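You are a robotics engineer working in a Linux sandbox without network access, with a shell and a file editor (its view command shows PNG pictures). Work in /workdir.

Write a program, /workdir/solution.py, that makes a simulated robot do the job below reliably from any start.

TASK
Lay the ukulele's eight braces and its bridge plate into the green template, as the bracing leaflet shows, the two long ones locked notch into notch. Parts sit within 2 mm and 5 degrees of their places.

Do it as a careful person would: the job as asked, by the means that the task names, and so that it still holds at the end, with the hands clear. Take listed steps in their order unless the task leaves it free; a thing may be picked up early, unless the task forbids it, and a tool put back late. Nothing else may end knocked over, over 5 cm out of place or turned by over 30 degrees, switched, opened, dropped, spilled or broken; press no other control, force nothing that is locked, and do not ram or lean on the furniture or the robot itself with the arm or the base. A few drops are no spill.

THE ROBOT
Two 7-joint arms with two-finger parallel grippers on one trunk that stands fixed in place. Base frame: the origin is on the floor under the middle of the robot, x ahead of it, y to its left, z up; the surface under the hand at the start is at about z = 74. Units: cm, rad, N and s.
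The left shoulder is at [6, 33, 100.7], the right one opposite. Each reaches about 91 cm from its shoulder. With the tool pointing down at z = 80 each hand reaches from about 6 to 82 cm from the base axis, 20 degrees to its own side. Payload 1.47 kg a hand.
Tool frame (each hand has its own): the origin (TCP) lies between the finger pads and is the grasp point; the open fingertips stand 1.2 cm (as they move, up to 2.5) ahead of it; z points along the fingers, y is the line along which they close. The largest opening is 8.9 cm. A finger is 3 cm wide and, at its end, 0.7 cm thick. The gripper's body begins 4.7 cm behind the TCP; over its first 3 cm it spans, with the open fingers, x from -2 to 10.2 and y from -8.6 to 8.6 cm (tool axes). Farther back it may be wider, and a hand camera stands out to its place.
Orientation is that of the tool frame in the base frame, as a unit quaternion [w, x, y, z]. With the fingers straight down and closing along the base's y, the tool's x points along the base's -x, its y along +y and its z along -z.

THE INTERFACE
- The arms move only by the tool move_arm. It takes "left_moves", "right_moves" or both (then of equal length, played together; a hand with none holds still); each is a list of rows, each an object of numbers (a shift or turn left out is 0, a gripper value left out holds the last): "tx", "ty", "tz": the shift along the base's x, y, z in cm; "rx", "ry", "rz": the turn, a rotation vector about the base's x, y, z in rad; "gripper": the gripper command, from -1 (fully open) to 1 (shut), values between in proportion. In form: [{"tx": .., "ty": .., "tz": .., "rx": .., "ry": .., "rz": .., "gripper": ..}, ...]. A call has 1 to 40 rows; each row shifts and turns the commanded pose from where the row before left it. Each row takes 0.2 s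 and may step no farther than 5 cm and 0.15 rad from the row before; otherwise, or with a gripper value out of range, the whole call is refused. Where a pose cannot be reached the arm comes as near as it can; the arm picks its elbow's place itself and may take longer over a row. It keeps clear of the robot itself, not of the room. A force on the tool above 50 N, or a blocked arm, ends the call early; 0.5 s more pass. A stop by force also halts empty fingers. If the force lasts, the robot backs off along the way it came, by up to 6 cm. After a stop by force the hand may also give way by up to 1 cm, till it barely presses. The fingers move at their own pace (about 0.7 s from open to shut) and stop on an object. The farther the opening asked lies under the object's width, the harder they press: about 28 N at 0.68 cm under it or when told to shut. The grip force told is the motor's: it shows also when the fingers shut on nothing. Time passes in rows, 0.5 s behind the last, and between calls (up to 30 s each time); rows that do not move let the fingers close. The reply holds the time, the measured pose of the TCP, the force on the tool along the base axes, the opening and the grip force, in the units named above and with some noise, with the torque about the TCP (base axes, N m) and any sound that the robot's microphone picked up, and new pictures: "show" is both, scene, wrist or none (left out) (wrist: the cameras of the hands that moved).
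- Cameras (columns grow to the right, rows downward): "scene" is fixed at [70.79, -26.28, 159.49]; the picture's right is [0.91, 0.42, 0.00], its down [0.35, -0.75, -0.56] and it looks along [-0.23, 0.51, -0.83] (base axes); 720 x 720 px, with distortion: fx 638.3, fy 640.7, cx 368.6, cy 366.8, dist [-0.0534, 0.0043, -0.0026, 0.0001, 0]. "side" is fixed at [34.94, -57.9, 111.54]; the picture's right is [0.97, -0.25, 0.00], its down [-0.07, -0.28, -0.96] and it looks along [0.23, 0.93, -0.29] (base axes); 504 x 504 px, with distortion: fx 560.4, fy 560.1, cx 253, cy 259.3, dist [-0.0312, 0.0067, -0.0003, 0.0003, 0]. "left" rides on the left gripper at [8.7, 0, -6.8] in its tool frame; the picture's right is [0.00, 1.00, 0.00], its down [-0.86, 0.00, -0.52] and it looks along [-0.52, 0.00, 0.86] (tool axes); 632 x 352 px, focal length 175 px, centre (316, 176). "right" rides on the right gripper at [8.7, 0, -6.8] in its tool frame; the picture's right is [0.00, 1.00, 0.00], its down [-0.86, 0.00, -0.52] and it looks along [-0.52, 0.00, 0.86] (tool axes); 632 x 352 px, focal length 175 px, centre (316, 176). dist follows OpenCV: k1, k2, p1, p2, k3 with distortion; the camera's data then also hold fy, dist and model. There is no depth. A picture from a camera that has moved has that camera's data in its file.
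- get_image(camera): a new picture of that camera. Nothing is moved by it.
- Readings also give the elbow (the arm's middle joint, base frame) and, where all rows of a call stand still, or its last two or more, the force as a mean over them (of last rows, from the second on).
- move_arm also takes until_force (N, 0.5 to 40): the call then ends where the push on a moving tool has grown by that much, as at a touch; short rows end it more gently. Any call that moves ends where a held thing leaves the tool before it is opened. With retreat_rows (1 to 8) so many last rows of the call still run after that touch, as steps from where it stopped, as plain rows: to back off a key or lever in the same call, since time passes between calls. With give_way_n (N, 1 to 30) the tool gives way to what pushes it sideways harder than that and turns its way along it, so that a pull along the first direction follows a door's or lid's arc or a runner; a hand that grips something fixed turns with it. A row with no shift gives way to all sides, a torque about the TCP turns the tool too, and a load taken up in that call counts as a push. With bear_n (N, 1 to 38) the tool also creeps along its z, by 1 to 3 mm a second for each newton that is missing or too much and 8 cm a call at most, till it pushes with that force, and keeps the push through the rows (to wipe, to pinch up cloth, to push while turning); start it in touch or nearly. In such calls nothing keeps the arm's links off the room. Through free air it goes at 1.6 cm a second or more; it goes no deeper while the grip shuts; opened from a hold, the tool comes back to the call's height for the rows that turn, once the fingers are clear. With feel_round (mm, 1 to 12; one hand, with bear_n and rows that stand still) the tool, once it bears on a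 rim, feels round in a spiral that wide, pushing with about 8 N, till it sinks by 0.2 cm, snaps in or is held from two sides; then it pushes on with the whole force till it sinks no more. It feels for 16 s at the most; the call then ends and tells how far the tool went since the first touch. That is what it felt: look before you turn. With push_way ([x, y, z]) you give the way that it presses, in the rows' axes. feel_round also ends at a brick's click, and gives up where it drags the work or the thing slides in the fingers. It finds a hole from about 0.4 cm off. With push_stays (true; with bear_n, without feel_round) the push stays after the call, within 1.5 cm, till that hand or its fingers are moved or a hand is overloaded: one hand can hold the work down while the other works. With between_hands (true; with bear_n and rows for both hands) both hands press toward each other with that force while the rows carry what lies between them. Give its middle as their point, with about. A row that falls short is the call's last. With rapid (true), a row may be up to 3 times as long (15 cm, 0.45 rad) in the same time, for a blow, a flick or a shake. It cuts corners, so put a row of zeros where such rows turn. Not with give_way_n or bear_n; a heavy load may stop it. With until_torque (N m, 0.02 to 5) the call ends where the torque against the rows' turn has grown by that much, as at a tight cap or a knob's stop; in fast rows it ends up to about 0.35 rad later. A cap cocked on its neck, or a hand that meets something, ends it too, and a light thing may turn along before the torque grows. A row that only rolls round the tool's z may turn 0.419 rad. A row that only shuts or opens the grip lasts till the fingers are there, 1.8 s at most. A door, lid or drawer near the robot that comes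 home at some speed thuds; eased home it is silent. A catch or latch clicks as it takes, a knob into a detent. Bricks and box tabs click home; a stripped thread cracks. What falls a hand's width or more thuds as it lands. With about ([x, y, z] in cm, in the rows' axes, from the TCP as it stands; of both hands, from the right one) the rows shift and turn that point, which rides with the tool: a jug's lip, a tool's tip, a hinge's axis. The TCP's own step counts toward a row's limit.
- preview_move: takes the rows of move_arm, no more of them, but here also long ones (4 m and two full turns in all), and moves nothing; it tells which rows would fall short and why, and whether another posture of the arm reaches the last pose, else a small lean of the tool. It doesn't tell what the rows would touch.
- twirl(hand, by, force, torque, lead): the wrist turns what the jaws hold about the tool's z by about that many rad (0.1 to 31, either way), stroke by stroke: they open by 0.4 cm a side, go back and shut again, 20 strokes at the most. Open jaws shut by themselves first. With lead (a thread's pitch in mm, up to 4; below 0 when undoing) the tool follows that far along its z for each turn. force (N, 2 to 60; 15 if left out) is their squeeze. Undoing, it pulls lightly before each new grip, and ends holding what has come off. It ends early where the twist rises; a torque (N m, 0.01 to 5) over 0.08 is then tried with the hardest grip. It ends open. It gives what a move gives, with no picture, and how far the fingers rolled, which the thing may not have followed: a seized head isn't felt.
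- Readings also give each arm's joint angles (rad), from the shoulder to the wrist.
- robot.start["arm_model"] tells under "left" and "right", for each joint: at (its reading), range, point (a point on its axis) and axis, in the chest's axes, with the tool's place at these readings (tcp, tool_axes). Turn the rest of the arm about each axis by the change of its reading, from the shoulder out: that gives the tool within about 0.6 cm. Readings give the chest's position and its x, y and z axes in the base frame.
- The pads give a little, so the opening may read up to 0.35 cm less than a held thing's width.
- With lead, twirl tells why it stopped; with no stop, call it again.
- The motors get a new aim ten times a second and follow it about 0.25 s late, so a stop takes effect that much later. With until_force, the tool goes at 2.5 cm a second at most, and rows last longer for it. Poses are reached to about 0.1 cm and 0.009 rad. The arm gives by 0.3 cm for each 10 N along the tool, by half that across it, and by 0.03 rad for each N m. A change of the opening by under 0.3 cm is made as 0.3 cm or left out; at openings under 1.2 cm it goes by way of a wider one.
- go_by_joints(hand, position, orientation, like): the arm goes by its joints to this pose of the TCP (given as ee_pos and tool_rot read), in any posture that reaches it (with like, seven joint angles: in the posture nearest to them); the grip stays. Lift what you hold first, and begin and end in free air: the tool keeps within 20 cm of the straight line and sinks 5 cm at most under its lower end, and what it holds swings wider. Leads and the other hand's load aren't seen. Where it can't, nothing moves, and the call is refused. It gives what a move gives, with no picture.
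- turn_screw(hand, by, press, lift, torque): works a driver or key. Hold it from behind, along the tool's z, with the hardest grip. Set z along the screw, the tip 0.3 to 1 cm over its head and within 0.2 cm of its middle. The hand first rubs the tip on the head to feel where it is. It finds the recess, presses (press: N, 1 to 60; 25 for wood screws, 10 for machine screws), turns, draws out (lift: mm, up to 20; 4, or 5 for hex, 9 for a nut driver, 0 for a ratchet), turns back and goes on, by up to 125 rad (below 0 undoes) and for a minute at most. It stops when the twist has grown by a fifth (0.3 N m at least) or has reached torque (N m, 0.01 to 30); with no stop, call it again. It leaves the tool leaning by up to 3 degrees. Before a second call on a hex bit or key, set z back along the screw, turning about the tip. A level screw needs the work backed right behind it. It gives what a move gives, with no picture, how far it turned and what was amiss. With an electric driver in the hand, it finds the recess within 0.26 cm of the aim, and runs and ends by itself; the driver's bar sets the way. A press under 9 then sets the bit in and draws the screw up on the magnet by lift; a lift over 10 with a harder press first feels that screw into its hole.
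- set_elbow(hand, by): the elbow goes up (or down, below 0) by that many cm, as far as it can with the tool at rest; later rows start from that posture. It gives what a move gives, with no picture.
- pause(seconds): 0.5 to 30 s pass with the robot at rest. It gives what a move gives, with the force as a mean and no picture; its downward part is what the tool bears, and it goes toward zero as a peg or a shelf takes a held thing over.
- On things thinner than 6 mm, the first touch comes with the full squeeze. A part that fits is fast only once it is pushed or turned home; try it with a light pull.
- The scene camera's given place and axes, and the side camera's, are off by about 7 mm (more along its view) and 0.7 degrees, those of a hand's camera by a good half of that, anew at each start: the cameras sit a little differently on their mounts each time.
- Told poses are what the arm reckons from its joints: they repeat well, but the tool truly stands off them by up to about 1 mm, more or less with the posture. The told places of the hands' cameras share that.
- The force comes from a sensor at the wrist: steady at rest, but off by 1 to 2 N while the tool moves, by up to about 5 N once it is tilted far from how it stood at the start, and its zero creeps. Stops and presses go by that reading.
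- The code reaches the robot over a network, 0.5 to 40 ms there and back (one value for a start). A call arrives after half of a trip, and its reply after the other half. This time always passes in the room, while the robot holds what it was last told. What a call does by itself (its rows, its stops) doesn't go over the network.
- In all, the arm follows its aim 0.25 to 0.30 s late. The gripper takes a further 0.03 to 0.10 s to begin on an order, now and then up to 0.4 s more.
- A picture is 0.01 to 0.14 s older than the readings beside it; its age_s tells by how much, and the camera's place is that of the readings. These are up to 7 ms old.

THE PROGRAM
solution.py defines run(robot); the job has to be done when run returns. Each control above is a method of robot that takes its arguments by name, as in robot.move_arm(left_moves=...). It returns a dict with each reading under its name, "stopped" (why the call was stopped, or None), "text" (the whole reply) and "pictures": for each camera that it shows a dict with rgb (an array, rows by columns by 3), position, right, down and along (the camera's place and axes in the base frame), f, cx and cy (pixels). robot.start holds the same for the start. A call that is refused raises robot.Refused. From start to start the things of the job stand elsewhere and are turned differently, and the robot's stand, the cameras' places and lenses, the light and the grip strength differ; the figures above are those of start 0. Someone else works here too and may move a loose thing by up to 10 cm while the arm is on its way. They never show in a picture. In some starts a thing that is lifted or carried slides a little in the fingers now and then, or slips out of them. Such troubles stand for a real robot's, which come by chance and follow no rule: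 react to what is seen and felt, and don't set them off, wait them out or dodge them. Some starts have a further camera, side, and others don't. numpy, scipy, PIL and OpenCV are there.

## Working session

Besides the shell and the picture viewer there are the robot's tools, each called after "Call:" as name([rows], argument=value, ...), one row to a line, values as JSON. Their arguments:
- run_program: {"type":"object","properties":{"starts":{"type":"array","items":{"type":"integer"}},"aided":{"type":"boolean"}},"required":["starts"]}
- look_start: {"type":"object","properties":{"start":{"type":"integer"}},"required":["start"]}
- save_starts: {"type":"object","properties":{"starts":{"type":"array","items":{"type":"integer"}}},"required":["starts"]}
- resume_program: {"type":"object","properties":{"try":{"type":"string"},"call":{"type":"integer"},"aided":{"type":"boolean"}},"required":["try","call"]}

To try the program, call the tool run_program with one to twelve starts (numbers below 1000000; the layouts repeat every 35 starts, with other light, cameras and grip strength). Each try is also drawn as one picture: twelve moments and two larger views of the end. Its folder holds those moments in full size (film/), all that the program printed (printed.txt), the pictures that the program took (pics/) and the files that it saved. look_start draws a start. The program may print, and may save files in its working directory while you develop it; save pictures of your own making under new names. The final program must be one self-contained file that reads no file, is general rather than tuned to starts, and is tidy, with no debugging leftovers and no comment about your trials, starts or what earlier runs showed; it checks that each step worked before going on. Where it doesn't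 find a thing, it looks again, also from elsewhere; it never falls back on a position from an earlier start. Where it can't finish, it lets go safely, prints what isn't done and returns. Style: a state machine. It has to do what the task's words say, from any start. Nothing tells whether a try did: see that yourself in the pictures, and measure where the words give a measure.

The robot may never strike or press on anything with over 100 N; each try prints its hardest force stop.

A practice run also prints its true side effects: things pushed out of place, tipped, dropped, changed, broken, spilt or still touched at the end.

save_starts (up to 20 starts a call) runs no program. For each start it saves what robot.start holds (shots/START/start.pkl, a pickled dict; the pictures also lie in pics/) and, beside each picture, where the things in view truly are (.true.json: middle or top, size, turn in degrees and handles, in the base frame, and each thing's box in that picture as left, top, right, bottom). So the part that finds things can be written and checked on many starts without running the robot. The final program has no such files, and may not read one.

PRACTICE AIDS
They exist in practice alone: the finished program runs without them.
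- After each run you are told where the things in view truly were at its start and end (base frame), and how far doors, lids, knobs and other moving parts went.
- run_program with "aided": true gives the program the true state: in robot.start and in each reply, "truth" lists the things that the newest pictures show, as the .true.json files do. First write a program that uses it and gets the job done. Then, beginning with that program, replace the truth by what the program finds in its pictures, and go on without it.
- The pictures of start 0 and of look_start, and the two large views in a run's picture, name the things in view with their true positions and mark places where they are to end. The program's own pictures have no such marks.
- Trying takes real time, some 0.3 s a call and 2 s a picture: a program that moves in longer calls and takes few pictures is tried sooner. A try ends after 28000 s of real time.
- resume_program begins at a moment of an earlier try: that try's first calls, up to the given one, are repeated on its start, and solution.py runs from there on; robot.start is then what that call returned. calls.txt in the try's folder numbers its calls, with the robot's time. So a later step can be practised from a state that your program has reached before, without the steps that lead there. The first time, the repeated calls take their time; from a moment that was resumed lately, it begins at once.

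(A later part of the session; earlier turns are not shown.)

Call:
run_program(starts=[5,7,14,22,23,24,25,26], aided=true)

```text
start 5: the program ran to its end; ended at 665 s after 355 calls; force stops 0; side effects: none; picture: runs/025_start5/film.png
truly, at the start (base frame, cm): lower cross brace middle [68.6, 59.4, 74.7], turned -10.0 degrees; upper cross brace middle [62.9, 53.9, 74.7], turned 1.0 degrees; transverse bar middle [61.0, 50.6, 74.8], turned 0.0 degrees; neck brace middle [67.5, 46.4, 74.4], turned -17.0 degrees; long tone bar middle [38.3, 11.6, 74.6], turned -3.0 degrees; short tone bar middle [34.8, -6.0, 74.6], turned 156.0 degrees; finger brace middle [54.5, -2.2, 74.5], turned -68.0 degrees; finger brace middle [53.3, -8.3, 74.5], turned -25.0 degrees; bridge plate middle [72.9, -5.8, 75.0], turned 31.0 degrees; white plug middle [52.0, -18.4, 74.5], turned 90.0 degrees; white plug middle [52.0, -22.6, 74.5], turned 90.0 degrees; white lead middle [62.0, -20.5, 74.2]; plate rest middle [72.9, -5.8, 74.4], turned -59.0 degrees; yellow plug middle [48.9, -32.0, 74.5], turned 0.0 degrees; yellow plug middle [53.1, -32.0, 74.5], turned 0.0 degrees
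truly, at the end (base frame, cm): lower cross brace middle [63.5, 24.2, 76.6], turned -45.0 degrees; upper cross brace middle [60.6, 24.2, 76.6], turned -135.0 degrees; transverse bar middle [62.1, 36.7, 76.6], turned 0.0 degrees; neck brace middle [62.1, 39.4, 76.2], turned 0.0 degrees; long tone bar middle [61.7, 14.7, 76.5], turned -14.0 degrees; short tone bar middle [61.5, 11.3, 76.4], turned 166.0 degrees; finger brace middle [69.4, 21.9, 76.4], turned 46.0 degrees; finger brace middle [54.6, 21.9, 76.4], turned -45.0 degrees; bridge plate middle [62.1, 19.9, 76.1], turned -90.0 degrees; yellow lead middle [51.0, -41.0, 74.2]; yellow plug middle [48.9, -32.0, 74.5], turned 0.0 degrees; yellow plug middle [53.1, -32.0, 74.5], turned 0.0 degrees; white plug middle [52.0, -22.6, 74.5], turned 90.0 degrees; white plug middle [52.0, -18.4, 74.5], turned 90.0 degrees; bracing leaflet middle [87.7, 24.0, 87.3], turned -91.0 degrees; white lead middle [62.0, -20.5, 74.2]

start 7: the program ran to its end; ended at 902 s after 475 calls; force stops 1, the hardest at 50 N; side effects: none; picture: runs/025_start7/film.png
truly, at the start (base frame, cm): lower cross brace middle [65.0, 62.6, 74.7], turned 179.0 degrees; upper cross brace middle [52.0, 59.6, 74.7], turned 180.0 degrees; transverse bar middle [40.5, 43.8, 74.8], turned 37.0 degrees; neck brace middle [58.7, 52.6, 74.4], turned -27.0 degrees; long tone bar middle [38.8, 8.6, 74.6], turned -27.0 degrees; short tone bar middle [74.0, -0.3, 74.6], turned 140.0 degrees; finger brace middle [49.4, 7.8, 74.5], turned 108.0 degrees; finger brace middle [51.3, 2.9, 74.5], turned 158.0 degrees; bridge plate middle [64.9, 3.9, 75.0], turned -3.0 degrees; white plug middle [52.0, -13.4, 74.5], turned 90.0 degrees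; white plug middle [52.0, -17.6, 74.5], turned 90.0 degrees; plate rest middle [64.9, 3.9, 74.4], turned -93.0 degrees; white lead middle [62.0, -15.5, 74.2]; yellow plug middle [48.9, -27.0, 74.5], turned 0.0 degrees; yellow plug middle [53.1, -27.0, 74.5], turned 0.0 degrees
truly, at the end (base frame, cm): lower cross brace middle [63.4, 29.2, 76.6], turned -45.0 degrees; upper cross brace middle [60.6, 29.2, 76.6], turned -135.0 degrees; transverse bar middle [62.1, 41.7, 76.6], turned 0.0 degrees; neck brace middle [62.1, 44.4, 76.2], turned -180.0 degrees; long tone bar middle [61.7, 19.7, 76.5], turned -14.0 degrees; short tone bar middle [61.5, 16.3, 76.4], turned 166.0 degrees; finger brace middle [69.4, 26.9, 76.4], turned -135.0 degrees; finger brace middle [54.6, 26.9, 76.4], turned 135.0 degrees; bridge plate middle [62.1, 24.9, 76.1], turned -91.0 degrees; yellow lead middle [51.0, -36.0, 74.2]; yellow plug middle [48.9, -27.0, 74.5], turned 0.0 degrees; yellow plug middle [53.1, -27.0, 74.5], turned 0.0 degrees; white plug middle [52.0, -17.6, 74.5], turned 90.0 degrees; bracing leaflet middle [86.1, 27.5, 87.3], turned -91.0 degrees; white plug middle [52.0, -13.4, 74.5], turned 90.0 degrees; white lead middle [62.0, -15.5, 74.2]

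start 14: the program ran to its end; ended at 993 s after 537 calls; force stops 0; side effects: none; picture: runs/025_start14/film.png
truly, at the start (base frame, cm): lower cross brace middle [59.1, 59.0, 74.7], turned -2.0 degrees; upper cross brace middle [65.3, 54.6, 74.7], turned 4.0 degrees; transverse bar middle [57.7, 50.6, 74.8], turned -2.0 degrees; neck brace middle [66.7, 46.2, 74.4], turned 165.0 degrees; long tone bar middle [50.4, -3.3, 74.6], turned -161.0 degrees; short tone bar middle [44.8, -8.9, 74.6], turned 9.0 degrees; finger brace middle [65.8, -6.1, 74.5], turned -36.0 degrees; finger brace middle [65.2, -10.4, 74.5], turned 142.0 degrees; bridge plate middle [74.7, -4.8, 75.0], turned 30.0 degrees; white plug middle [52.0, -18.4, 74.5], turned 90.0 degrees; white plug middle [52.0, -22.6, 74.5], turned 90.0 degrees; white lead middle [62.0, -20.4, 74.2]; yellow plug middle [48.9, -31.9, 74.5], turned 0.0 degrees; yellow plug middle [53.1, -31.9, 74.5], turned 0.0 degrees; plate rest middle [74.7, -4.8, 74.4], turned -60.0 degrees; yellow lead middle [51.1, -41.0, 74.2]
truly, at the end (base frame, cm): lower cross brace middle [63.4, 24.2, 76.6], turned -45.0 degrees; upper cross brace middle [60.6, 24.2, 76.6], turned -135.0 degrees; transverse bar middle [62.1, 36.8, 76.6], turned 0.0 degrees; neck brace middle [62.1, 39.4, 76.2], turned 0.0 degrees; long tone bar middle [61.7, 14.8, 76.5], turned -14.0 degrees; short tone bar middle [61.5, 11.3, 76.4], turned 166.0 degrees; finger brace middle [69.5, 21.9, 76.4], turned 45.0 degrees; finger brace middle [54.6, 21.9, 76.4], turned -45.0 degrees; bridge plate middle [61.9, 19.9, 76.1], turned -90.0 degrees; yellow lead middle [51.1, -41.0, 74.2]; yellow plug middle [48.9, -31.9, 74.5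], turned 0.0 degrees; yellow plug middle [53.1, -31.9, 74.5], turned 0.0 degrees; white plug middle [52.0, -22.6, 74.5], turned 90.0 degrees; bracing leaflet middle [86.0, 27.1, 87.3], turned -91.0 degrees; white plug middle [52.0, -18.4, 74.5], turned 90.0 degrees; white lead middle [62.0, -20.4, 74.2]

start 22: the program ran to its end; ended at 934 s after 498 calls; force stops 0; side effects: none; picture: runs/025_start22/film.png
truly, at the start (base frame, cm): lower cross brace middle [50.5, 58.2, 74.7], turned -175.0 degrees; upper cross brace middle [60.1, 54.2, 74.7], turned 1.0 degrees; transverse bar middle [76.7, 50.7, 74.8], turned 1.0 degrees; neck brace middle [60.5, 49.7, 74.4], turned -165.0 degrees; long tone bar middle [57.6, 2.1, 74.6], turned 11.0 degrees; short tone bar middle [79.2, -3.5, 74.6], turned 117.0 degrees; finger brace middle [41.8, 7.1, 74.5], turned 179.0 degrees; finger brace middle [52.6, -7.7, 74.5], turned 133.0 degrees; bridge plate middle [63.7, -7.3, 75.0], turned -9.0 degrees; white plug middle [52.0, -18.4, 74.5], turned 90.0 degrees; white plug middle [52.0, -22.6, 74.5], turned 90.0 degrees; plate rest middle [63.7, -7.3, 74.4], turned -99.0 degrees; white lead middle [62.0, -20.4, 74.2]; yellow plug middle [48.9, -31.9, 74.5], turned 0.0 degrees
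truly, at the end (base frame, cm): lower cross brace middle [63.4, 24.2, 76.6], turned -45.0 degrees; upper cross brace middle [60.6, 24.2, 76.6], turned -135.0 degrees; transverse bar middle [62.1, 36.7, 76.6], turned 0.0 degrees; neck brace middle [62.0, 39.4, 76.2], turned -180.0 degrees; long tone bar middle [61.6, 14.7, 76.5], turned 166.0 degrees; short tone bar middle [61.5, 11.4, 76.4], turned -14.0 degrees; finger brace middle [69.5, 21.9, 76.4], turned -135.0 degrees; finger brace middle [54.6, 21.9, 76.4], turned 135.0 degrees; bridge plate middle [62.1, 19.9, 76.1], turned -90.0 degrees; yellow lead middle [51.1, -41.0, 74.2]; yellow plug middle [48.9, -31.9, 74.5], turned 0.0 degrees; yellow plug middle [53.1, -31.9, 74.5], turned 0.0 degrees; white plug middle [52.0, -22.6, 74.5], turned 90.0 degrees; white plug middle [52.0, -18.4, 74.5], turned 90.0 degrees; bracing leaflet middle [88.4, 24.5, 87.3], turned -90.0 degrees; white lead middle [62.0, -20.4, 74.2]

start 23: the program ran to its end; ended at 934 s after 475 calls; force stops 0; side effects: none; picture: runs/025_start23/film.png
truly, at the start (base frame, cm): lower cross brace middle [60.3, 60.9, 74.7], turned -2.0 degrees; upper cross brace middle [60.7, 55.4, 74.7], turned -2.0 degrees; transverse bar middle [56.9, 49.9, 74.8], turned 1.0 degrees; neck brace middle [52.2, 46.4, 74.4], turned 2.0 degrees; long tone bar middle [52.4, -3.4, 74.6], turned -84.0 degrees; short tone bar middle [58.7, -5.6, 74.6], turned 124.0 degrees; finger brace middle [59.5, 3.4, 74.5], turned -32.0 degrees; finger brace middle [55.0, -14.7, 74.5], turned -157.0 degrees; bridge plate middle [70.2, -2.1, 75.0], turned -8.0 degrees; white plug middle [52.0, -18.4, 74.5], turned 90.0 degrees; white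 plug middle [52.0, -22.6, 74.5], turned 90.0 degrees; plate rest middle [70.2, -2.1, 74.4], turned -98.0 degrees; white lead middle [62.0, -20.5, 74.2]; yellow plug middle [48.9, -32.0, 74.5], turned 0.0 degrees; yellow plug middle [53.1, -32.0, 74.5], turned 0.0 degrees
truly, at the end (base frame, cm): lower cross brace middle [63.4, 24.2, 76.6], turned -45.0 degrees; upper cross brace middle [60.6, 24.2, 76.6], turned -135.0 degrees; transverse bar middle [62.1, 36.7, 76.6], turned 0.0 degrees; neck brace middle [62.1, 39.4, 76.2], turned 0.0 degrees; long tone bar middle [61.7, 14.7, 76.5], turned -14.0 degrees; short tone bar middle [61.5, 11.3, 76.4], turned 166.0 degrees; finger brace middle [69.4, 21.9, 76.4], turned 46.0 degrees; finger brace middle [54.6, 21.9, 76.4], turned -45.0 degrees; bridge plate middle [62.1, 19.9, 76.1], turned -90.0 degrees; yellow lead middle [51.0, -41.0, 74.2]; yellow plug middle [48.9, -32.0, 74.5], turned 0.0 degrees; yellow plug middle [53.1, -32.0, 74.5], turned 0.0 degrees; white plug middle [52.0, -22.6, 74.5], turned 90.0 degrees; bracing leaflet middle [87.1, 33.7, 87.3], turned -87.0 degrees; white plug middle [52.0, -18.4, 74.5], turned 90.0 degrees; white lead middle [62.0, -20.5, 74.2]

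start 24: the program ran to its end; ended at 957 s after 512 calls; force stops 0; side effects: none; picture: runs/025_start24/film.png
truly, at the start (base frame, cm): lower cross brace middle [46.6, 59.3, 74.7], turned -6.0 degrees; upper cross brace middle [56.8, 53.7, 74.7], turned 3.0 degrees; transverse bar middle [67.2, 50.4, 74.8], turned 1.0 degrees; neck brace middle [67.3, 46.0, 74.4], turned 4.0 degrees; long tone bar middle [39.7, 4.8, 74.6], turned -91.0 degrees; short tone bar middle [44.8, 5.3, 74.6], turned -72.0 degrees; finger brace middle [66.8, -9.7, 74.5], turned -123.0 degrees; finger brace middle [56.3, 0.0, 74.5], turned 26.0 degrees; bridge plate middle [66.0, -0.5, 75.0], turned 24.0 degrees; white plug middle [52.0, -18.4, 74.5], turned 90.0 degrees; plate rest middle [66.0, -0.5, 74.4], turned -66.0 degrees; white plug middle [52.0, -22.6, 74.5], turned 90.0 degrees; white lead middle [62.0, -20.4, 74.2]; yellow plug middle [48.9, -31.9, 74.5], turned 0.0 degrees; yellow plug middle [53.1, -31.9, 74.5], turned 0.0 degrees
truly, at the end (base frame, cm): lower cross brace middle [63.4, 24.2, 76.6], turned -45.0 degrees; upper cross brace middle [60.5, 24.2, 76.6], turned -135.0 degrees; transverse bar middle [62.0, 36.8, 76.6], turned -180.0 degrees; neck brace middle [62.1, 39.5, 76.2], turned 0.0 degrees; long tone bar middle [61.7, 14.7, 76.5], turned -14.0 degrees; short tone bar middle [61.5, 11.3, 76.4], turned -14.0 degrees; finger brace middle [54.6, 21.9, 76.4], turned -45.0 degrees; finger brace middle [69.4, 21.9, 76.4], turned -135.0 degrees; bridge plate middle [62.0, 19.9, 76.1], turned -90.0 degrees; yellow lead middle [51.1, -41.0, 74.2]; yellow plug middle [48.9, -31.9, 74.5], turned 0.0 degrees; yellow plug middle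 [53.1, -31.9, 74.5], turned 0.0 degrees; white plug middle [52.0, -22.6, 74.5], turned 90.0 degrees; white plug middle [52.0, -18.4, 74.5], turned 90.0 degrees; bracing leaflet middle [85.8, 23.1, 87.3], turned -90.0 degrees; white lead middle [62.0, -20.4, 74.2]

start 25: the program ran to its end; ended at 802 s after 421 calls; force stops 0; side effects: none; picture: runs/025_start25/film.png
truly, at the start (base frame, cm): lower cross brace middle [63.2, 52.2, 74.7], turned 1.0 degrees; upper cross brace middle [56.2, 55.3, 74.7], turned 3.0 degrees; transverse bar middle [57.4, 49.5, 74.8], turned -179.0 degrees; neck brace middle [52.8, 46.0, 74.4], turned -179.0 degrees; long tone bar middle [35.8, 10.1, 74.6], turned 153.0 degrees; short tone bar middle [53.7, -1.3, 74.6], turned 4.0 degrees; finger brace middle [56.4, -10.9, 74.5], turned -8.0 degrees; finger brace middle [39.9, 24.4, 74.5], turned -51.0 degrees; bridge plate middle [65.2, -4.9, 75.0], turned -7.0 degrees; white plug middle [52.0, -18.4, 74.5], turned 90.0 degrees; white plug middle [52.0, -22.6, 74.5], turned 90.0 degrees; plate rest middle [65.2, -4.9, 74.4], turned -97.0 degrees; white lead middle [62.0, -20.5, 74.2]; yellow plug middle [48.9, -32.0, 74.5], turned 0.0 degrees; yellow plug middle [53.1, -32.0, 74.5], turned 0.0 degrees; yellow lead middle [51.0, -41.0, 74.2]
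truly, at the end (base frame, cm): lower cross brace middle [63.4, 24.2, 76.6], turned -45.0 degrees; upper cross brace middle [60.6, 24.2, 76.6], turned -135.0 degrees; transverse bar middle [62.0, 36.7, 76.6], turned 180.0 degrees; neck brace middle [62.1, 39.4, 76.2], turned 180.0 degrees; long tone bar middle [61.7, 14.7, 76.5], turned -14.0 degrees; short tone bar middle [61.4, 11.3, 76.4], turned 166.0 degrees; finger brace middle [54.6, 21.9, 76.4], turned -46.0 degrees; finger brace middle [69.4, 21.9, 76.4], turned 45.0 degrees; bridge plate middle [62.0, 19.9, 76.1], turned -90.0 degrees; yellow lead middle [51.0, -41.0, 74.2]; yellow plug middle [48.9, -32.0, 74.5], turned 0.0 degrees; yellow plug middle [53.1, -32.0, 74.5], turned 0.0 degrees; white plug middle [52.0, -22.6, 74.5], turned 90.0 degrees; bracing leaflet middle [86.1, 30.0, 87.3], turned -88.0 degrees; white plug middle [52.0, -18.4, 74.5], turned 90.0 degrees; white lead middle [62.0, -20.5, 74.2]

start 26: the program ran to its end; ended at 1388 s after 691 calls; force stops 1, the hardest at 50 N; side effects: none; picture: runs/025_start26/film.png
truly, at the start (base frame, cm): lower cross brace middle [59.6, 60.3, 74.7], turned 5.0 degrees; upper cross brace middle [60.6, 54.9, 74.7], turned -10.0 degrees; transverse bar middle [65.9, 48.3, 74.8], turned 6.0 degrees; neck brace middle [40.7, 41.3, 74.4], turned -26.0 degrees; long tone bar middle [61.5, 3.2, 74.6], turned 7.0 degrees; short tone bar middle [63.6, -6.3, 74.6], turned -113.0 degrees; finger brace middle [70.9, -0.9, 74.5], turned 169.0 degrees; finger brace middle [43.9, 0.7, 74.5], turned -5.0 degrees; bridge plate middle [70.8, -8.5, 75.0], turned 9.0 degrees; white plug middle [52.0, -18.4, 74.5], turned 90.0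 degrees; white plug middle [52.0, -22.6, 74.5], turned 90.0 degrees; white lead middle [62.0, -20.5, 74.2]; plate rest middle [70.8, -8.5, 74.4], turned -81.0 degrees; yellow plug middle [48.9, -32.0, 74.5], turned 0.0 degrees; yellow plug middle [53.1, -32.0, 74.5], turned 0.0 degrees; yellow lead middle [51.0, -41.0, 74.2]
truly, at the end (base frame, cm): lower cross brace middle [63.4, 24.2, 76.6], turned -45.0 degrees; upper cross brace middle [60.6, 24.2, 76.6], turned -135.0 degrees; transverse bar middle [62.1, 36.7, 76.6], turned 180.0 degrees; neck brace middle [62.1, 39.4, 76.2], turned 0.0 degrees; long tone bar middle [61.7, 14.7, 76.5], turned 166.0 degrees; short tone bar middle [61.4, 11.3, 76.4], turned -14.0 degrees; finger brace middle [69.4, 21.8, 76.4], turned -135.0 degrees; finger brace middle [70.9, 30.1, 76.1], turned 78.0 degrees; bridge plate middle [62.0, 19.9, 76.1], turned -90.0 degrees; yellow lead middle [51.0, -41.0, 74.2]; yellow plug middle [48.9, -32.0, 74.5], turned 0.0 degrees; yellow plug middle [53.1, -32.0, 74.5], turned 0.0 degrees; white plug middle [52.0, -22.6, 74.5], turned 90.0 degrees; white plug middle [52.0, -18.4, 74.5], turned 90.0 degrees; bracing leaflet middle [87.0, 25.5, 87.3], turned -93.0 degrees; white lead middle [62.0, -20.5, 74.2]
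Not done: could not find the finger brace. Not laid: finger brace
```

```bash
cd /workdir; ls; ls src w; cat build.sh; wc -l src/*.py; python3 w/sum.py 025 40
```

```text
build.sh
pics
runs
shots
solution.py
src
src_bak1
src_bak2
src_bak3
start0
w
src:
a_head.py
b_model.py
c_arm.py
d_view.py
dev_log.py
e_parts.py
f_room.py
g_plan.py
h_job.py
x_drag.py
x_drop.py
x_ins.py
x_inv.py
x_probe.py
x_survey.py

w:
a.png
a.py
al.py
b.png
ba.pkl
ba.py
c.png
c2.py
calls.py
cam.py
d1.py
h1.py
he.py
lay.py
layouts.pkl
lib.py
m0.png
m1.png
m1.py
m2.png
m2.py
m3.png
mont.py
p1.py
p2.py
p3.py
pics.py
pl.py
pl2.py
pl3.py
pl4.py
s1.py
show.py
slips.py
sum.py
t1.py
t2.py
t3.py
t4.py
t5.py
t6.py
t7.py
t8.py
t9.py
tr.py
xbase.py
#!/bin/sh
cd /workdir; cat src/[a-c]_*.py src/d_view.py src/[e-k]_*.py src/dev_log.py $1 > solution.py; python3 -c "import solution"
    40 src/a_head.py
   160 src/b_model.py
   207 src/c_arm.py
   218 src/d_view.py
    86 src/dev_log.py
   324 src/e_parts.py
   104 src/f_room.py
   352 src/g_plan.py
   670 src/h_job.py
    34 src/x_drag.py
    22 src/x_drop.py
    22 src/x_ins.py
    39 src/x_inv.py
    17 src/x_probe.py
    30 src/x_survey.py
  2325 total
== 025_start5 ALL SEATED
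SEEN lower cr -0.3 0.2 -0.1 yaw1 tilt 0; ok ok 
INJECT off [-4.  -0.7  0. ] [([59.1, 43.1, 76.1], -2.0, 167)]
 <drop> 
> 102 examine neck brace TRUE [59.1, 43.1, 76.1] -2.0 167 FOUND stray inverted [59.2 42.9 76.1] 177 11 1.0 
SEEN neck bra 0.2 -0.2 0.1 yaw1 tilt 167; down [0.01 0.05 0.6 ]  <miss> 
> 115 examine neck brace TRUE [59.1, 43.1, 76.1] -2.0 167 FOUND stray inverted [59.2 42.9 76.2] 177 12 1.0 
SEEN neck bra 0.1 -0.2 -0.0 yaw1 tilt 167; down [-0.04 -0.    0.46] WRONG WIDTH 0.0
 <miss> 
> 130 examine neck brace POSTURES 1.00 0.56 0.56 0.99 TRUE [59.2, 45.6, 74.4] 0.0 0 F 
> 137 drag neck brace N9.3 n7.3 DRAG [-1.5  1.3  0. ] [-1.1  1.1 -0. ] [ 1.98 -2.24  7.29]
ok ok down [-0.03 -0.02 -0.34]  <set_> ok 
INJECT off [0.4 5.6 0. ] [([62.1, 20.5, 77.6], -34.0, 6)]
 <drop> 
> 224 examine long tone  TRUE [62.1, 20.5, 77.6] -34.0 6 FOUND stray  [62.2 20.3 77.6] 146 7 0.99 
SEEN long ton 0.2 -0.1 -0.0 yaw0 tilt 6; down [-0.    0.04 -0.21]  <set_> 
> 241 examine long tone  POSTURES 0.99 0.46 0.48 0.34 TRUE [41.9, 20.9, 74.6] -64.0 0 F 
PRESS 0.00
PRESS -0.05
PRESS -0.04
ok ok ok ok iiiiiiiii
== 025_start7 ALL SEATED
ok ok 
INJECT off [ 0.2 -5.1  0. ] [([61.3, 44.4, 76.3], 0.0, 178)]
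 <drop> 
> 94 examine neck brace TRUE [61.3, 44.4, 76.3] 0.0 178 FOUND stray inverted [61.3 44.5 76.3] 180 2 1.0 
SEEN neck bra 0.0 0.1 0.0 yaw0 tilt 178; down [0.02 0.05 0.36]  <set_> 
> 109 examine neck brace POSTURES 0.82 0.54 0.64 1.00 FOUND  inverted [39.1 49.9 74.4] 30 0 1.0 
 <set_> SEEN neck bra -0.1 0.0 0.0 yaw0 tilt 180; 
> 135 hand_over neck brace MET True 1.41 [0.37 0.18 0.14]  <set_> 
> 148 examine neck brace POSTURES 1.00 0.45 0.45 0.91 TRUE [42.0, -1.3, 74.4] -180.0 0 F 
ok 
INJECT off [-1.  -3.8  0. ] [([61.1, 37.8, 77.0], 4.0, 0)]
 <drop> 
> 188 examine transverse TRUE [61.1, 37.8, 77.0] 4.0 0 FOUND stray  [61.2 37.8 77. ] 4 0 0.95 
down [-0.13  0.06 -0.2 ]  <set_> 
> 207 examine transverse POSTURES 1.00 0.54 0.53 0.37 TRUE [44.9, 49.6, 74.8] 34.0 0 F 
PRESS -0.02
PRESS -0.03
ok STOP 250 align row 16 (left hand): the held thing left the tool
 <drop> PRESS 0.25
STOP 256 press row 1 (left hand): the force on the tool passed its limit at 50 N (the readings are from after the 
SEEN bridge p 0.2 -0.9 -0.0 yaw4 tilt 12; down [ 0.03 -0.03  0.59]  <miss> 
> 261 examine bridge pla TRUE [62.2, 24.1, 76.3] -86.0 11 FOUND stray  [62.3 24.1 76.4] 4 13 0.76 
SEEN bridge p -0.1 0.0 -0.1 yaw0 tilt 11; down [ 0.11 -0.    1.09]  <miss> 
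> 272 examine bridge pla TRUE [62.2, 24.1, 76.3] -86.0 11 FOUND stray  [62.3 24.1 76.4] 4 12 0.7 
SEEN bridge p -0.1 0.0 -0.0 yaw0 tilt 11; down [0.12 0.01 1.25]  <miss> 
> 284 examine bridge pla TRUE [62.2, 24.1, 76.3] -86.0 11 FOUND stray  [62.3 24.1 76.4] 4 12 0.72 
SEEN bridge p -0.1 0.0 -0.1 yaw0 tilt 11; down [ 0.12 -0.01  1.25]  <miss> 
> 297 examine bridge pla TRUE [62.2, 24.1, 76.3] -86.0 11 FOUND stray  [62.3 24.1 76.3] 4 12 0.71 
SEEN bridge p -0.1 0.0 -0.0 yaw0 tilt 11; down [0.02 0.04 1.17]  <miss> 
> 310 examine bridge pla TRUE [62.2, 24.1, 76.3] -86.0 11 FOUND stray  [62.4 24.1 76.4] 4 12 0.71 
> 318 examine bridge pla TRUE [62.2, 24.1, 76.3] -86.0 11 FOUND stray  [62.3 24.1 76.3] 4 12 0.69 
SEEN bridge p -0.1 0.0 -0.0 yaw0 tilt 11; down [0.08 0.06 0.2 ] STOP 326 take row 2 (left hand): the held thing left the tool
PRESS 0.02
PRESS -0.02
PRESS -0.02
ok  <set_> ok ok 
INJECT high [0. 0. 0.] [([69.4, 26.9, 76.4], -135.0, 0), ([54.5, 26.9, 76.4], 135.0, 0)]
 <drop> PRESS -0.02
down [-0.02  0.03  0.27]  <set_> 
> 436 examine finger bra POSTURES 1.00 0.69 0.70 0.82 TRUE [69.4, 26.9, 76.4] -135.0 0 TRUE [42.0, 25.7, 74.5] 135.0 0 F 
...3 more
== 025_start14 ALL SEATED
<drop> 
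> 40 examine lower cros POSTURES 0.92 0.39 0.48 0.39 TRUE [59.1, 59.0, 74.7] -2.0 0 F F 
INJECT off [-6.3  0.3  0. ] [([58.4, 25.6, 77.0], -75.0, 0)]
 <drop> 
> 59 examine lower cros TRUE [58.4, 25.6, 77.0] -75.0 0 F FOUND stray  [58.4 25.5 77.1] 105 1 0.84 
 <set_> 
> 74 examine lower cros POSTURES 0.96 0.44 0.43 0.49 TRUE [42.5, 27.0, 74.7] -75.0 0 F F 
ok ok STOP 141 align row 6 (left hand): the held thing left the tool
 <drop> PRESS 0.28
SEEN neck bra -0.7 -0.5 0.0 yaw4 tilt 156;  <set_> aside [0.05 0.01 0.28] 
> 158 examine neck brace POSTURES 0.74 0.55 0.62 1.00 TRUE [41.6, 44.6, 74.4] -152.0 180 FOUND  inverted [41.5 44.6 74.4] 28 0 1.0 
SEEN neck bra 0.0 -0.1 -0.0 yaw0 tilt 180;  <set_> SEEN neck bra 0.0 -0.0 -0.0 yaw-0 tilt 180; 
> 186 hand_over neck brace MET True 1.4 [-0.6  -0.4   0.38]  <set_> 
> 199 examine neck brace POSTURES 1.00 0.59 0.61 0.99 TRUE [42.0, 3.0, 74.4] 0.0 0 F 
ok ok off [-0.1  0.1] 0.52 down [ 0.1  -0.01 -0.31]  <set_> ok ok 
INJECT off [0.5 2.7 0. ] [([62.4, 9.9, 76.5], -169.0, 90)]
 <drop> 
> 313 examine short tone TRUE [62.4, 9.9, 76.5] -169.0 90 FOUND stray lying [62.4  9.9 76.5] -169 1 0.91 
SEEN short to -0.0 -0.0 -0.0 yaw0 tilt 90;  <set_> 
> 332 examine short tone POSTURES 0.67 0.87 0.22 0.47 TRUE [56.8, -0.2, 74.3] -169.0 90 FOUND  lying [56.8 -0.2 74.3] -169 0 0.89 
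PRESS -0.01
SEEN short to -0.1 -0.0 -0.0 yaw1 tilt 90; 
> 351 hand_over short tone MET True 0.59 [-0.25  0.41  0.64]  <set_> 
> 368 examine short tone POSTURES 1.00 0.55 0.52 0.54 TRUE [45.0, -0.3, 74.6] 180.0 0 F 
ok  <set_> ok  <set_> 
INJECT off [-1.7  0.9  0. ] [([69.5, 21.9, 76.4], 45.0, 0), ([52.3, 28.4, 76.4], -151.0, 90)]
 <drop> 
> 466 examine finger bra TRUE [69.5, 21.9, 76.4] 45.0 0 TRUE [52.3, 28.4, 76.4] -151.0 90 FOUND stray lying [52.3 28.4 76.3] -150 5 1.0 
SEEN finger b -0.0 -0.0 0.1 yaw-1 tilt 90; down [-0.07  0.03  0.28]  <set_> 
> 481 examine finger bra POSTURES 0.70 1.00 0.42 0.82 TRUE [69.5, 21.9, 76.4] 45.0 0 TRUE [42.0, 30.0, 74.3] -151.0 90 FOUND  lying [42.  29.9 74.3] -151 0 1.0 
SEEN finger b -0.1 -0.0 -0.0 yaw-0 tilt 90; 
> 497 hand_over finger bra STOP 500 hand_over row 14 (right hand): the held thing left the tool
 <drop> 
> 502 examine finger bra POSTURES 1.00 0.72 0.67 0.78 TRUE [69.5, 21.9, 76.4] 45.0 0 TRUE [42.2, 19.0, 74.5] -174.0 0 F 
ok iiiiiiiii
== 025_start22 ALL SEATED
INJECT off [-3.1 -0.6  0. ] [([60.4, 23.6, 77.0], -14.0, 0)]
 <drop> 
> 48 examine lower cros TRUE [60.4, 23.6, 77.0] -14.0 0 F FOUND stray  [60.5 23.5 77. ] 166 1 0.88 
down [-0.04 -0.02 -0.27]  <set_> 
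> 69 examine lower cros POSTURES 0.94 0.44 0.44 0.47 TRUE [42.0, 23.9, 74.7] -74.0 0 F F 
ok ok ok ok ok 
INJECT off [-3.   1.9  0. ] [([57.6, 16.5, 76.6], -169.0, 90)]
 <drop> 
> 194 examine long tone  TRUE [57.6, 16.5, 76.6] -169.0 90 FOUND stray lying [57.7 16.4 76.5] -169 0 0.88 
SEEN long ton 0.1 -0.1 0.1 yaw-0 tilt 90;  <set_> 
> 213 examine long tone  POSTURES 0.60 0.90 0.29 0.29 TRUE [56.9, -0.3, 74.3] -169.0 90 FOUND  lying [56.9 -0.3 74.3] -169 0 0.87 
PRESS 0.02
PRESS -0.04
SEEN long ton 0.0 -0.0 0.0 yaw0 tilt 90; 
> 234 hand_over long tone  MET True 0.6 [ 2.07 -0.69  2.06]  <set_> 
> 249 examine long tone  POSTURES 0.95 0.47 0.52 0.40 TRUE [45.0, 0.0, 74.6] -180.0 0 F 
ok  <set_> 
INJECT off [0.5 4.7 0. ] [([63.5, 18.0, 76.9], 151.0, 178)]
 <drop> 
> 303 examine short tone TRUE [63.5, 18.0, 76.9] 151.0 178 FOUND stray inverted [63.6 18.1 76.8] 151 3 1.0 
SEEN short to 0.0 0.1 0.1 yaw0 tilt 178;  <set_> 
> 320 examine short tone POSTURES 0.57 0.46 0.43 1.00 TRUE [53.9, -0.2, 74.6] 150.0 180 FOUND  inverted [54.  -0.3 74.6] 150 0 1.0 
PRESS -0.03
PRESS 0.02
PRESS -0.03
PRESS -0.03
SEEN short to 0.1 -0.0 0.0 yaw-0 tilt 180; 
> 350 hand_over short tone down [-0.01 -0.21  0.07] MET True 0.6 [ 1.08  0.5  -1.  ]  <set_> 
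> 363 examine short tone POSTURES 0.99 0.47 0.52 0.37 TRUE [41.9, -2.9, 74.6] 0.0 0 F 
ok 
INJECT off [-3.9  0.4  0. ] [([66.1, 23.6, 77.2], -140.0, 92), ([52.6, -7.7, 74.5], 133.0, 0)]
 <drop> 
> 397 examine finger bra TRUE [66.1, 23.6, 77.2] -140.0 92 TRUE [52.6, -7.7, 74.5] 133.0 0 F FOUND stray lying [66.1 23.5 77.2] 41 23 1.0 
SEEN finger b 0.0 0.1 -0.0 yaw-1 tilt 92;  <set_> 
> 412 examine finger bra POSTURES 0.76 1.00 0.41 0.81 TRUE [42.4, 17.4, 74.3] -135.0 90 TRUE [52.6, -7.7, 74.5] 133.0 0 F FOUND  lying [42.4 17.4 74.3] 44 0 1.0 
PRESS 0.02
PRESS -0.04
SEEN finger b -0.2 -0.0 0.0 yaw0 tilt 90; 
> 430 hand_over finger bra MET True 0.6 [ 0.59  0.12 -0.84]  <set_> 
> 449 examine finger bra POSTURES 1.00 0.67 0.65 0.68 TRUE [44.8, -0.2, 74.5] -180.0 0 TRUE [52.6, -7.7, 74.5] 133.0 0 F F 
...1 more
== 025_start23 ALL SEATED
WRONG WIDTH 0.0
 <miss> 
> 35 examine lower cros POSTURES 0.36 0.89 0.32 0.33 TRUE [60.3, 60.3, 74.3] 0.0 90 F FOUND  lying [60.3 60.3 74.4] -180 0 0.9 
SEEN lower cr 0.0 -0.0 -0.1 yaw-0 tilt 90; 
> 46 drag lower cros N10.1 n6.5 n6.6 n6.9 n6.5 DRAG [-7.5 -2.8  0. ] [-7.  -2.8 -0.1] [3.15 0.11 6.55]
off [-0.6 -0.8] 0.91 SEEN lower cr -0.2 -0.0 -0.1 yaw-0 tilt 90;  <set_> SEEN lower cr 0.0 -0.0 -0.1 yaw0 tilt 90; 
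> 76 hand_over lower cros MET True 0.69 [-0.07 -0.19  0.51]  <set_> 
> 89 examine lower cros POSTURES 0.93 0.44 0.47 0.39 TRUE [39.1, -3.3, 74.7] 0.0 0 F F 
ok ok ok ok off [-0.3 -0. ] 0.64 SEEN bridge p 0.3 0.2 -0.0 yaw-0 tilt 0; down [ 0.12  0.09 -0.32]  <set_> 
INJECT off [-1.   2.3  0. ] [([61.1, 21.9, 77.2], -54.0, 8)]
 <drop> 
> 216 examine bridge pla TRUE [61.1, 21.9, 77.2] -54.0 8 FOUND stray  [61.1 21.8 77.2] 36 9 0.63 
SEEN bridge p 0.0 0.0 -0.0 yaw0 tilt 8; STOP 226 take row 2 (left hand): the held thing left the tool
 <drop> 
> 228 examine bridge pla TRUE [61.2, 22.2, 77.2] -52.0 8 FOUND stray  [61.3 22.1 77.2] 37 9 0.59 
SEEN bridge p -0.0 0.1 -0.0 yaw1 tilt 8; STOP 238 take row 2 (left hand): the held thing left the tool
 <drop> 
> 240 examine bridge pla TRUE [61.5, 22.2, 77.2] -52.0 8 FOUND stray  [61.4 22.2 77.2] 38 9 0.57 
SEEN bridge p 0.1 -0.0 -0.0 yaw-0 tilt 8; STOP 252 take row 2 (left hand): the held thing left the tool
 <drop> 
> 254 examine bridge pla TRUE [61.7, 22.2, 77.2] -51.0 8 FOUND stray  [61.7 22.2 77.3] 39 9 0.7 
SEEN bridge p -0.0 -0.0 -0.1 yaw0 tilt 8; WRONG WIDTH 0.0
 <miss> 
> 265 examine bridge pla TRUE [63.1, 19.9, 77.2] -53.0 8 FOUND stray  [63.2 19.9 77.2] 37 8 0.78 
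SEEN bridge p -0.0 0.1 0.0 yaw0 tilt 8;  <set_> 
> 282 examine bridge pla POSTURES 0.95 0.27 TRUE [39.0, 17.7, 74.2] -53.0 0 F 
PRESS 0.37
down [ 0.03  0.08 -0.2 ]  <set_> 
> 310 examine upper cros POSTURES 0.99 0.57 0.39 0.43 TRUE [45.0, 44.7, 74.7] -135.0 0 F 
PRESS -0.05
ok ok ok ok  <set_> ok ok iiiiiiiii
== 025_start24 ALL SEATED
INJECT high [0. 0. 0.] [([63.6, 24.5, 76.5], -45.0, 58)]
 <drop> PRESS -0.40
> 47 examine lower cros TRUE [63.6, 24.5, 76.5] -45.0 58 F FOUND stray lying [63.5 24.4 76.5] -45 30 0.98 
SEEN lower cr -0.0 0.1 -0.1 yaw-0 tilt 58;  <set_> aside [-0.07 -0.08  0.37] 
> 63 examine lower cros POSTURES 0.95 0.40 0.46 0.47 TRUE [41.9, 23.5, 74.7] -75.0 0 F F 
ok 
INJECT off [2.4 0.8 0. ] [([62.5, 25.7, 77.7], -122.0, 103)]
 <drop> 
> 102 examine upper cros TRUE [62.5, 25.7, 77.7] -122.0 103 FOUND stray lying [62.4 25.6 77.6] 58 13 0.86 
SEEN lower cr -0.5 -1.4 -1.4 yaw-13 tilt 0; down [-0.02  0.03 -0.29]  <set_> 
> 119 examine lower cros POSTURES 0.53 0.92 0.37 0.31 TRUE [41.9, 26.8, 74.3] -92.0 90 FOUND  lying [41.9 26.7 74.3] 88 0 0.93 
PRESS -0.02
SEEN lower cr -1.9 -21.6 2.3 yaw-43 tilt 0; 
> 139 hand_over lower cros MET True 0.68 [-0.35 -0.46  0.79]  <set_> 
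> 156 examine lower cros POSTURES 0.93 0.39 0.51 0.39 TRUE [45.0, -6.3, 74.7] 180.0 0 F 
ok ok 
INJECT high [0. 0. 0.] [([60.7, 35.7, 76.7], 8.0, 90)]
 <drop> PRESS -0.31
> 221 examine transverse TRUE [60.7, 35.7, 76.7] 8.0 90 FOUND stray lying [60.5 35.7 76.6] -172 0 0.95 
SEEN transver -0.2 -0.0 0.1 yaw0 tilt 90;  <set_> 
> 236 examine transverse POSTURES 0.56 0.93 0.31 0.41 TRUE [42.2, 44.8, 74.4] 8.0 90 FOUND  lying [42.1 44.8 74.4] -172 0 0.9 
PRESS 0.00
SEEN transver -0.1 -0.0 -0.0 yaw0 tilt 90; 
> 258 hand_over transverse MET True 0.87 [0.4  0.34 0.23]  <set_> 
> 275 examine transverse POSTURES 0.98 0.47 0.52 0.35 TRUE [42.2, -6.3, 74.8] 0.0 0 F 
ok ok ok ok ok  <set_> 
INJECT low [-0.6  0.3 -1.7] [([54.2, 22.7, 76.5], -80.0, 90), ([69.4, 21.9, 76.4], -135.0, 0)]
 <drop> PRESS -0.03
SEEN finger b -0.8 0.3 0.2 yaw-35 tilt 90; down [-0.    0.    0.86]  <miss> 
> 429 examine finger bra TRUE [54.2, 22.7, 76.5] -80.0 90 TRUE [69.4, 21.9, 76.4] -135.0 0 FOUND stray lying [54.1 22.7 76.5] -82 2 1.0 
SEEN finger b 0.0 0.1 0.0 yaw2 tilt 90;  <set_> 
> 446 examine finger bra POSTURES 0.70 1.00 0.41 0.83 TRUE [42.0, 23.8, 74.3] -82.0 90 TRUE [69.4, 21.9, 76.4] -135.0 0 FOUND  lying [42.  23.8 74.3] -82 0 1.0 
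PRESS 0.05
PRESS -0.01
SEEN finger b -0.2 0.0 0.0 yaw0 tilt 90; 
> 466 hand_over finger bra MET True 0.61 [-0.02  0.44 -0.34]  <set_> 
> 481 examine finger bra POSTURES 1.00 0.73 0.70 0.71 TRUE [44.7, -0.3, 74.5] 0.0 0 TRUE [69.4, 21.9, 76.4] -135.0 0 F 
ok iiiiiiiii
== 025_start25 ALL SEATED
ok ok 
INJECT off [-3.2  3.6  0. ] [([57.4, 44.0, 75.8], 103.0, 16)]
 <drop> 
> 92 examine neck brace TRUE [58.1, 44.2, 75.8] 108.0 16 FOUND stray  [58.1 44.1 75.9] 108 16 0.99 
SEEN neck bra 0.1 -0.1 -0.1 yaw-0 tilt 16;  <set_> 
> 111 examine neck brace POSTURES 1.00 0.49 0.51 0.92 TRUE [42.1, 44.9, 74.4] 108.0 0 F 
ok 
INJECT low [-0.6 -0.2 -1.7] [([61.4, 36.7, 77.1], -178.0, 0)]
 <drop> PRESS 0.37
SEEN transver -0.7 -0.0 0.0 yaw2 tilt 0; down [-0.05 -0.03 -0.23]  <set_> 
> 162 examine transverse POSTURES 0.99 0.54 0.43 0.36 TRUE [44.4, 44.5, 74.8] -150.0 0 F 
PRESS -0.04
ok off [-0. -0.] 0.68 ok 
INJECT off [0.3 6.  0. ] [([61.9, 20.8, 78.0], -176.0, 0)]
 <drop> 
> 223 examine long tone  TRUE [61.9, 20.8, 78.0] -176.0 0 
> 229 search None 
> 246 examine long tone  TRUE [61.9, 20.8, 78.0] -176.0 0 
> 253 search None 
> 273 examine long tone  TRUE [61.9, 20.8, 78.0] -176.0 0 FOUND stray  [62.  20.9 78. ] 2 3 1.0 
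down [-0.07 -0.06 -0.27]  <set_> aside [-0.05 -0.06  0.22] 
> 290 examine long tone  POSTURES 0.96 0.48 0.46 0.41 TRUE [38.8, 17.8, 74.6] -148.0 0 F 
PRESS 0.03
PRESS -0.03
PRESS -0.03
ok ok  <set_> ok ok iiiiiiiii
== 025_start26 BAD [('finger brace', ([69.4, 21.8, 76.4], -135.0, 0))]
<set_> ok ok ok 
INJECT off [-4.3 -5.5  0. ] [([58.4, 32.7, 76.8], 4.0, 83)]
 <drop> 
> 119 examine transverse TRUE [58.4, 32.7, 76.8] 4.0 83 FOUND stray lying [58.6 32.6 76.7] -176 7 0.69 
SEEN transver 0.2 -0.1 0.1 yaw0 tilt 83;  <set_> 
> 134 examine transverse POSTURES 0.49 0.92 0.29 0.31 TRUE [42.0, 44.9, 74.4] 33.0 90 FOUND  lying [42.1 44.8 74.4] -147 0 0.91 
PRESS -0.02
PRESS -0.03
off [ 1.1 -0. ] 0.21 
> 156 examine transverse POSTURES 0.54 0.91 0.29 0.27 TRUE [35.4, 40.6, 74.4] 33.0 90 FOUND  lying [35.5 40.6 74.4] -147 0 0.89 
SEEN transver 0.0 -0.0 -0.0 yaw0 tilt 90;  <set_> aside [0.04 0.04 0.62]  <set_> aside [0.   0.01 0.6 ] SEEN transver -0.0 -0.0 -0.0 yaw1 tilt 90; 
> 187 hand_over transverse MET True 0.93 [-0.33  0.28 -0.19]  <set_> 
> 202 examine transverse POSTURES 0.97 0.51 0.45 0.35 TRUE [38.9, -3.2, 74.8] 0.0 0 F 
ok  <set_> ok 
INJECT low [-0.6 -0.  -1.7] [([61.2, 14.8, 76.7], 166.0, 2)]
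 <drop> PRESS 0.20
SEEN long ton -0.4 0.0 0.0 yaw0 tilt 2; down [-0.01  0.01 -0.22]  <set_> aside [ 0.1  -0.02  0.2 ] 
> 295 examine long tone  POSTURES 1.00 0.47 0.51 0.35 TRUE [56.6, -0.4, 74.6] -164.0 0 F 
PRESS -0.04
A..R 0.00 0.06 0.27 F-3,-1,7 | 
> 320 withdraw long tone   <set_> aside [-0.04 -0.05  0.32] PRESS -0.02
ok 
INJECT high [0. 0. 0.] [([61.4, 11.5, 76.5], -14.0, 48)]
 <drop> PRESS -0.17
> 373 examine short tone TRUE [61.4, 11.5, 76.5] -14.0 62 FOUND stray lying [61.4 11.5 76.4] -14 27 0.92 
SEEN short to -0.0 0.1 0.1 yaw0 tilt 62;  <set_> 
> 391 examine short tone POSTURES 1.00 0.55 0.60 0.32 TRUE [56.8, -0.3, 74.6] -15.0 0 F 
PRESS -0.02
ok 
INJECT off [3.  5.7 0. ] [([70.9, -0.9, 74.5], 169.0, 0), ([70.9, 30.1, 76.1], 78.0, 90)]
 <drop> 
> 431 examine finger bra TRUE [70.9, -0.9, 74.5] 169.0 0 TRUE [70.9, 30.1, 76.1] 78.0 90 F 
off [-0.2 -0.5] 1.0 SEEN finger b 0.0 0.3 0.0 yaw-0 tilt 0;  <set_> ok 
> 473 search None 
> 488 examine finger bra TRUE [69.4, 21.8, 76.4] -135.0 0 TRUE [70.9, 30.1, 76.1] 78.0 90 
> 497 search None 
> 514 examine finger bra TRUE [69.4, 21.8, 76.4] -135.0 0 TRUE [70.9, 30.1, 76.1] 78.0 90 
> 522 search None 
> 539 examine finger bra REFUSED examine go_by_joints it found no way there; nothing moved
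TRUE [69.4, 21.8, 76.4] -135.0 0 TRUE [70.9, 30.1, 76.1] 78.0 90 FOUND stray inverted [59.1 31.6 76.3] 92 8 0.52 
...16 more
```

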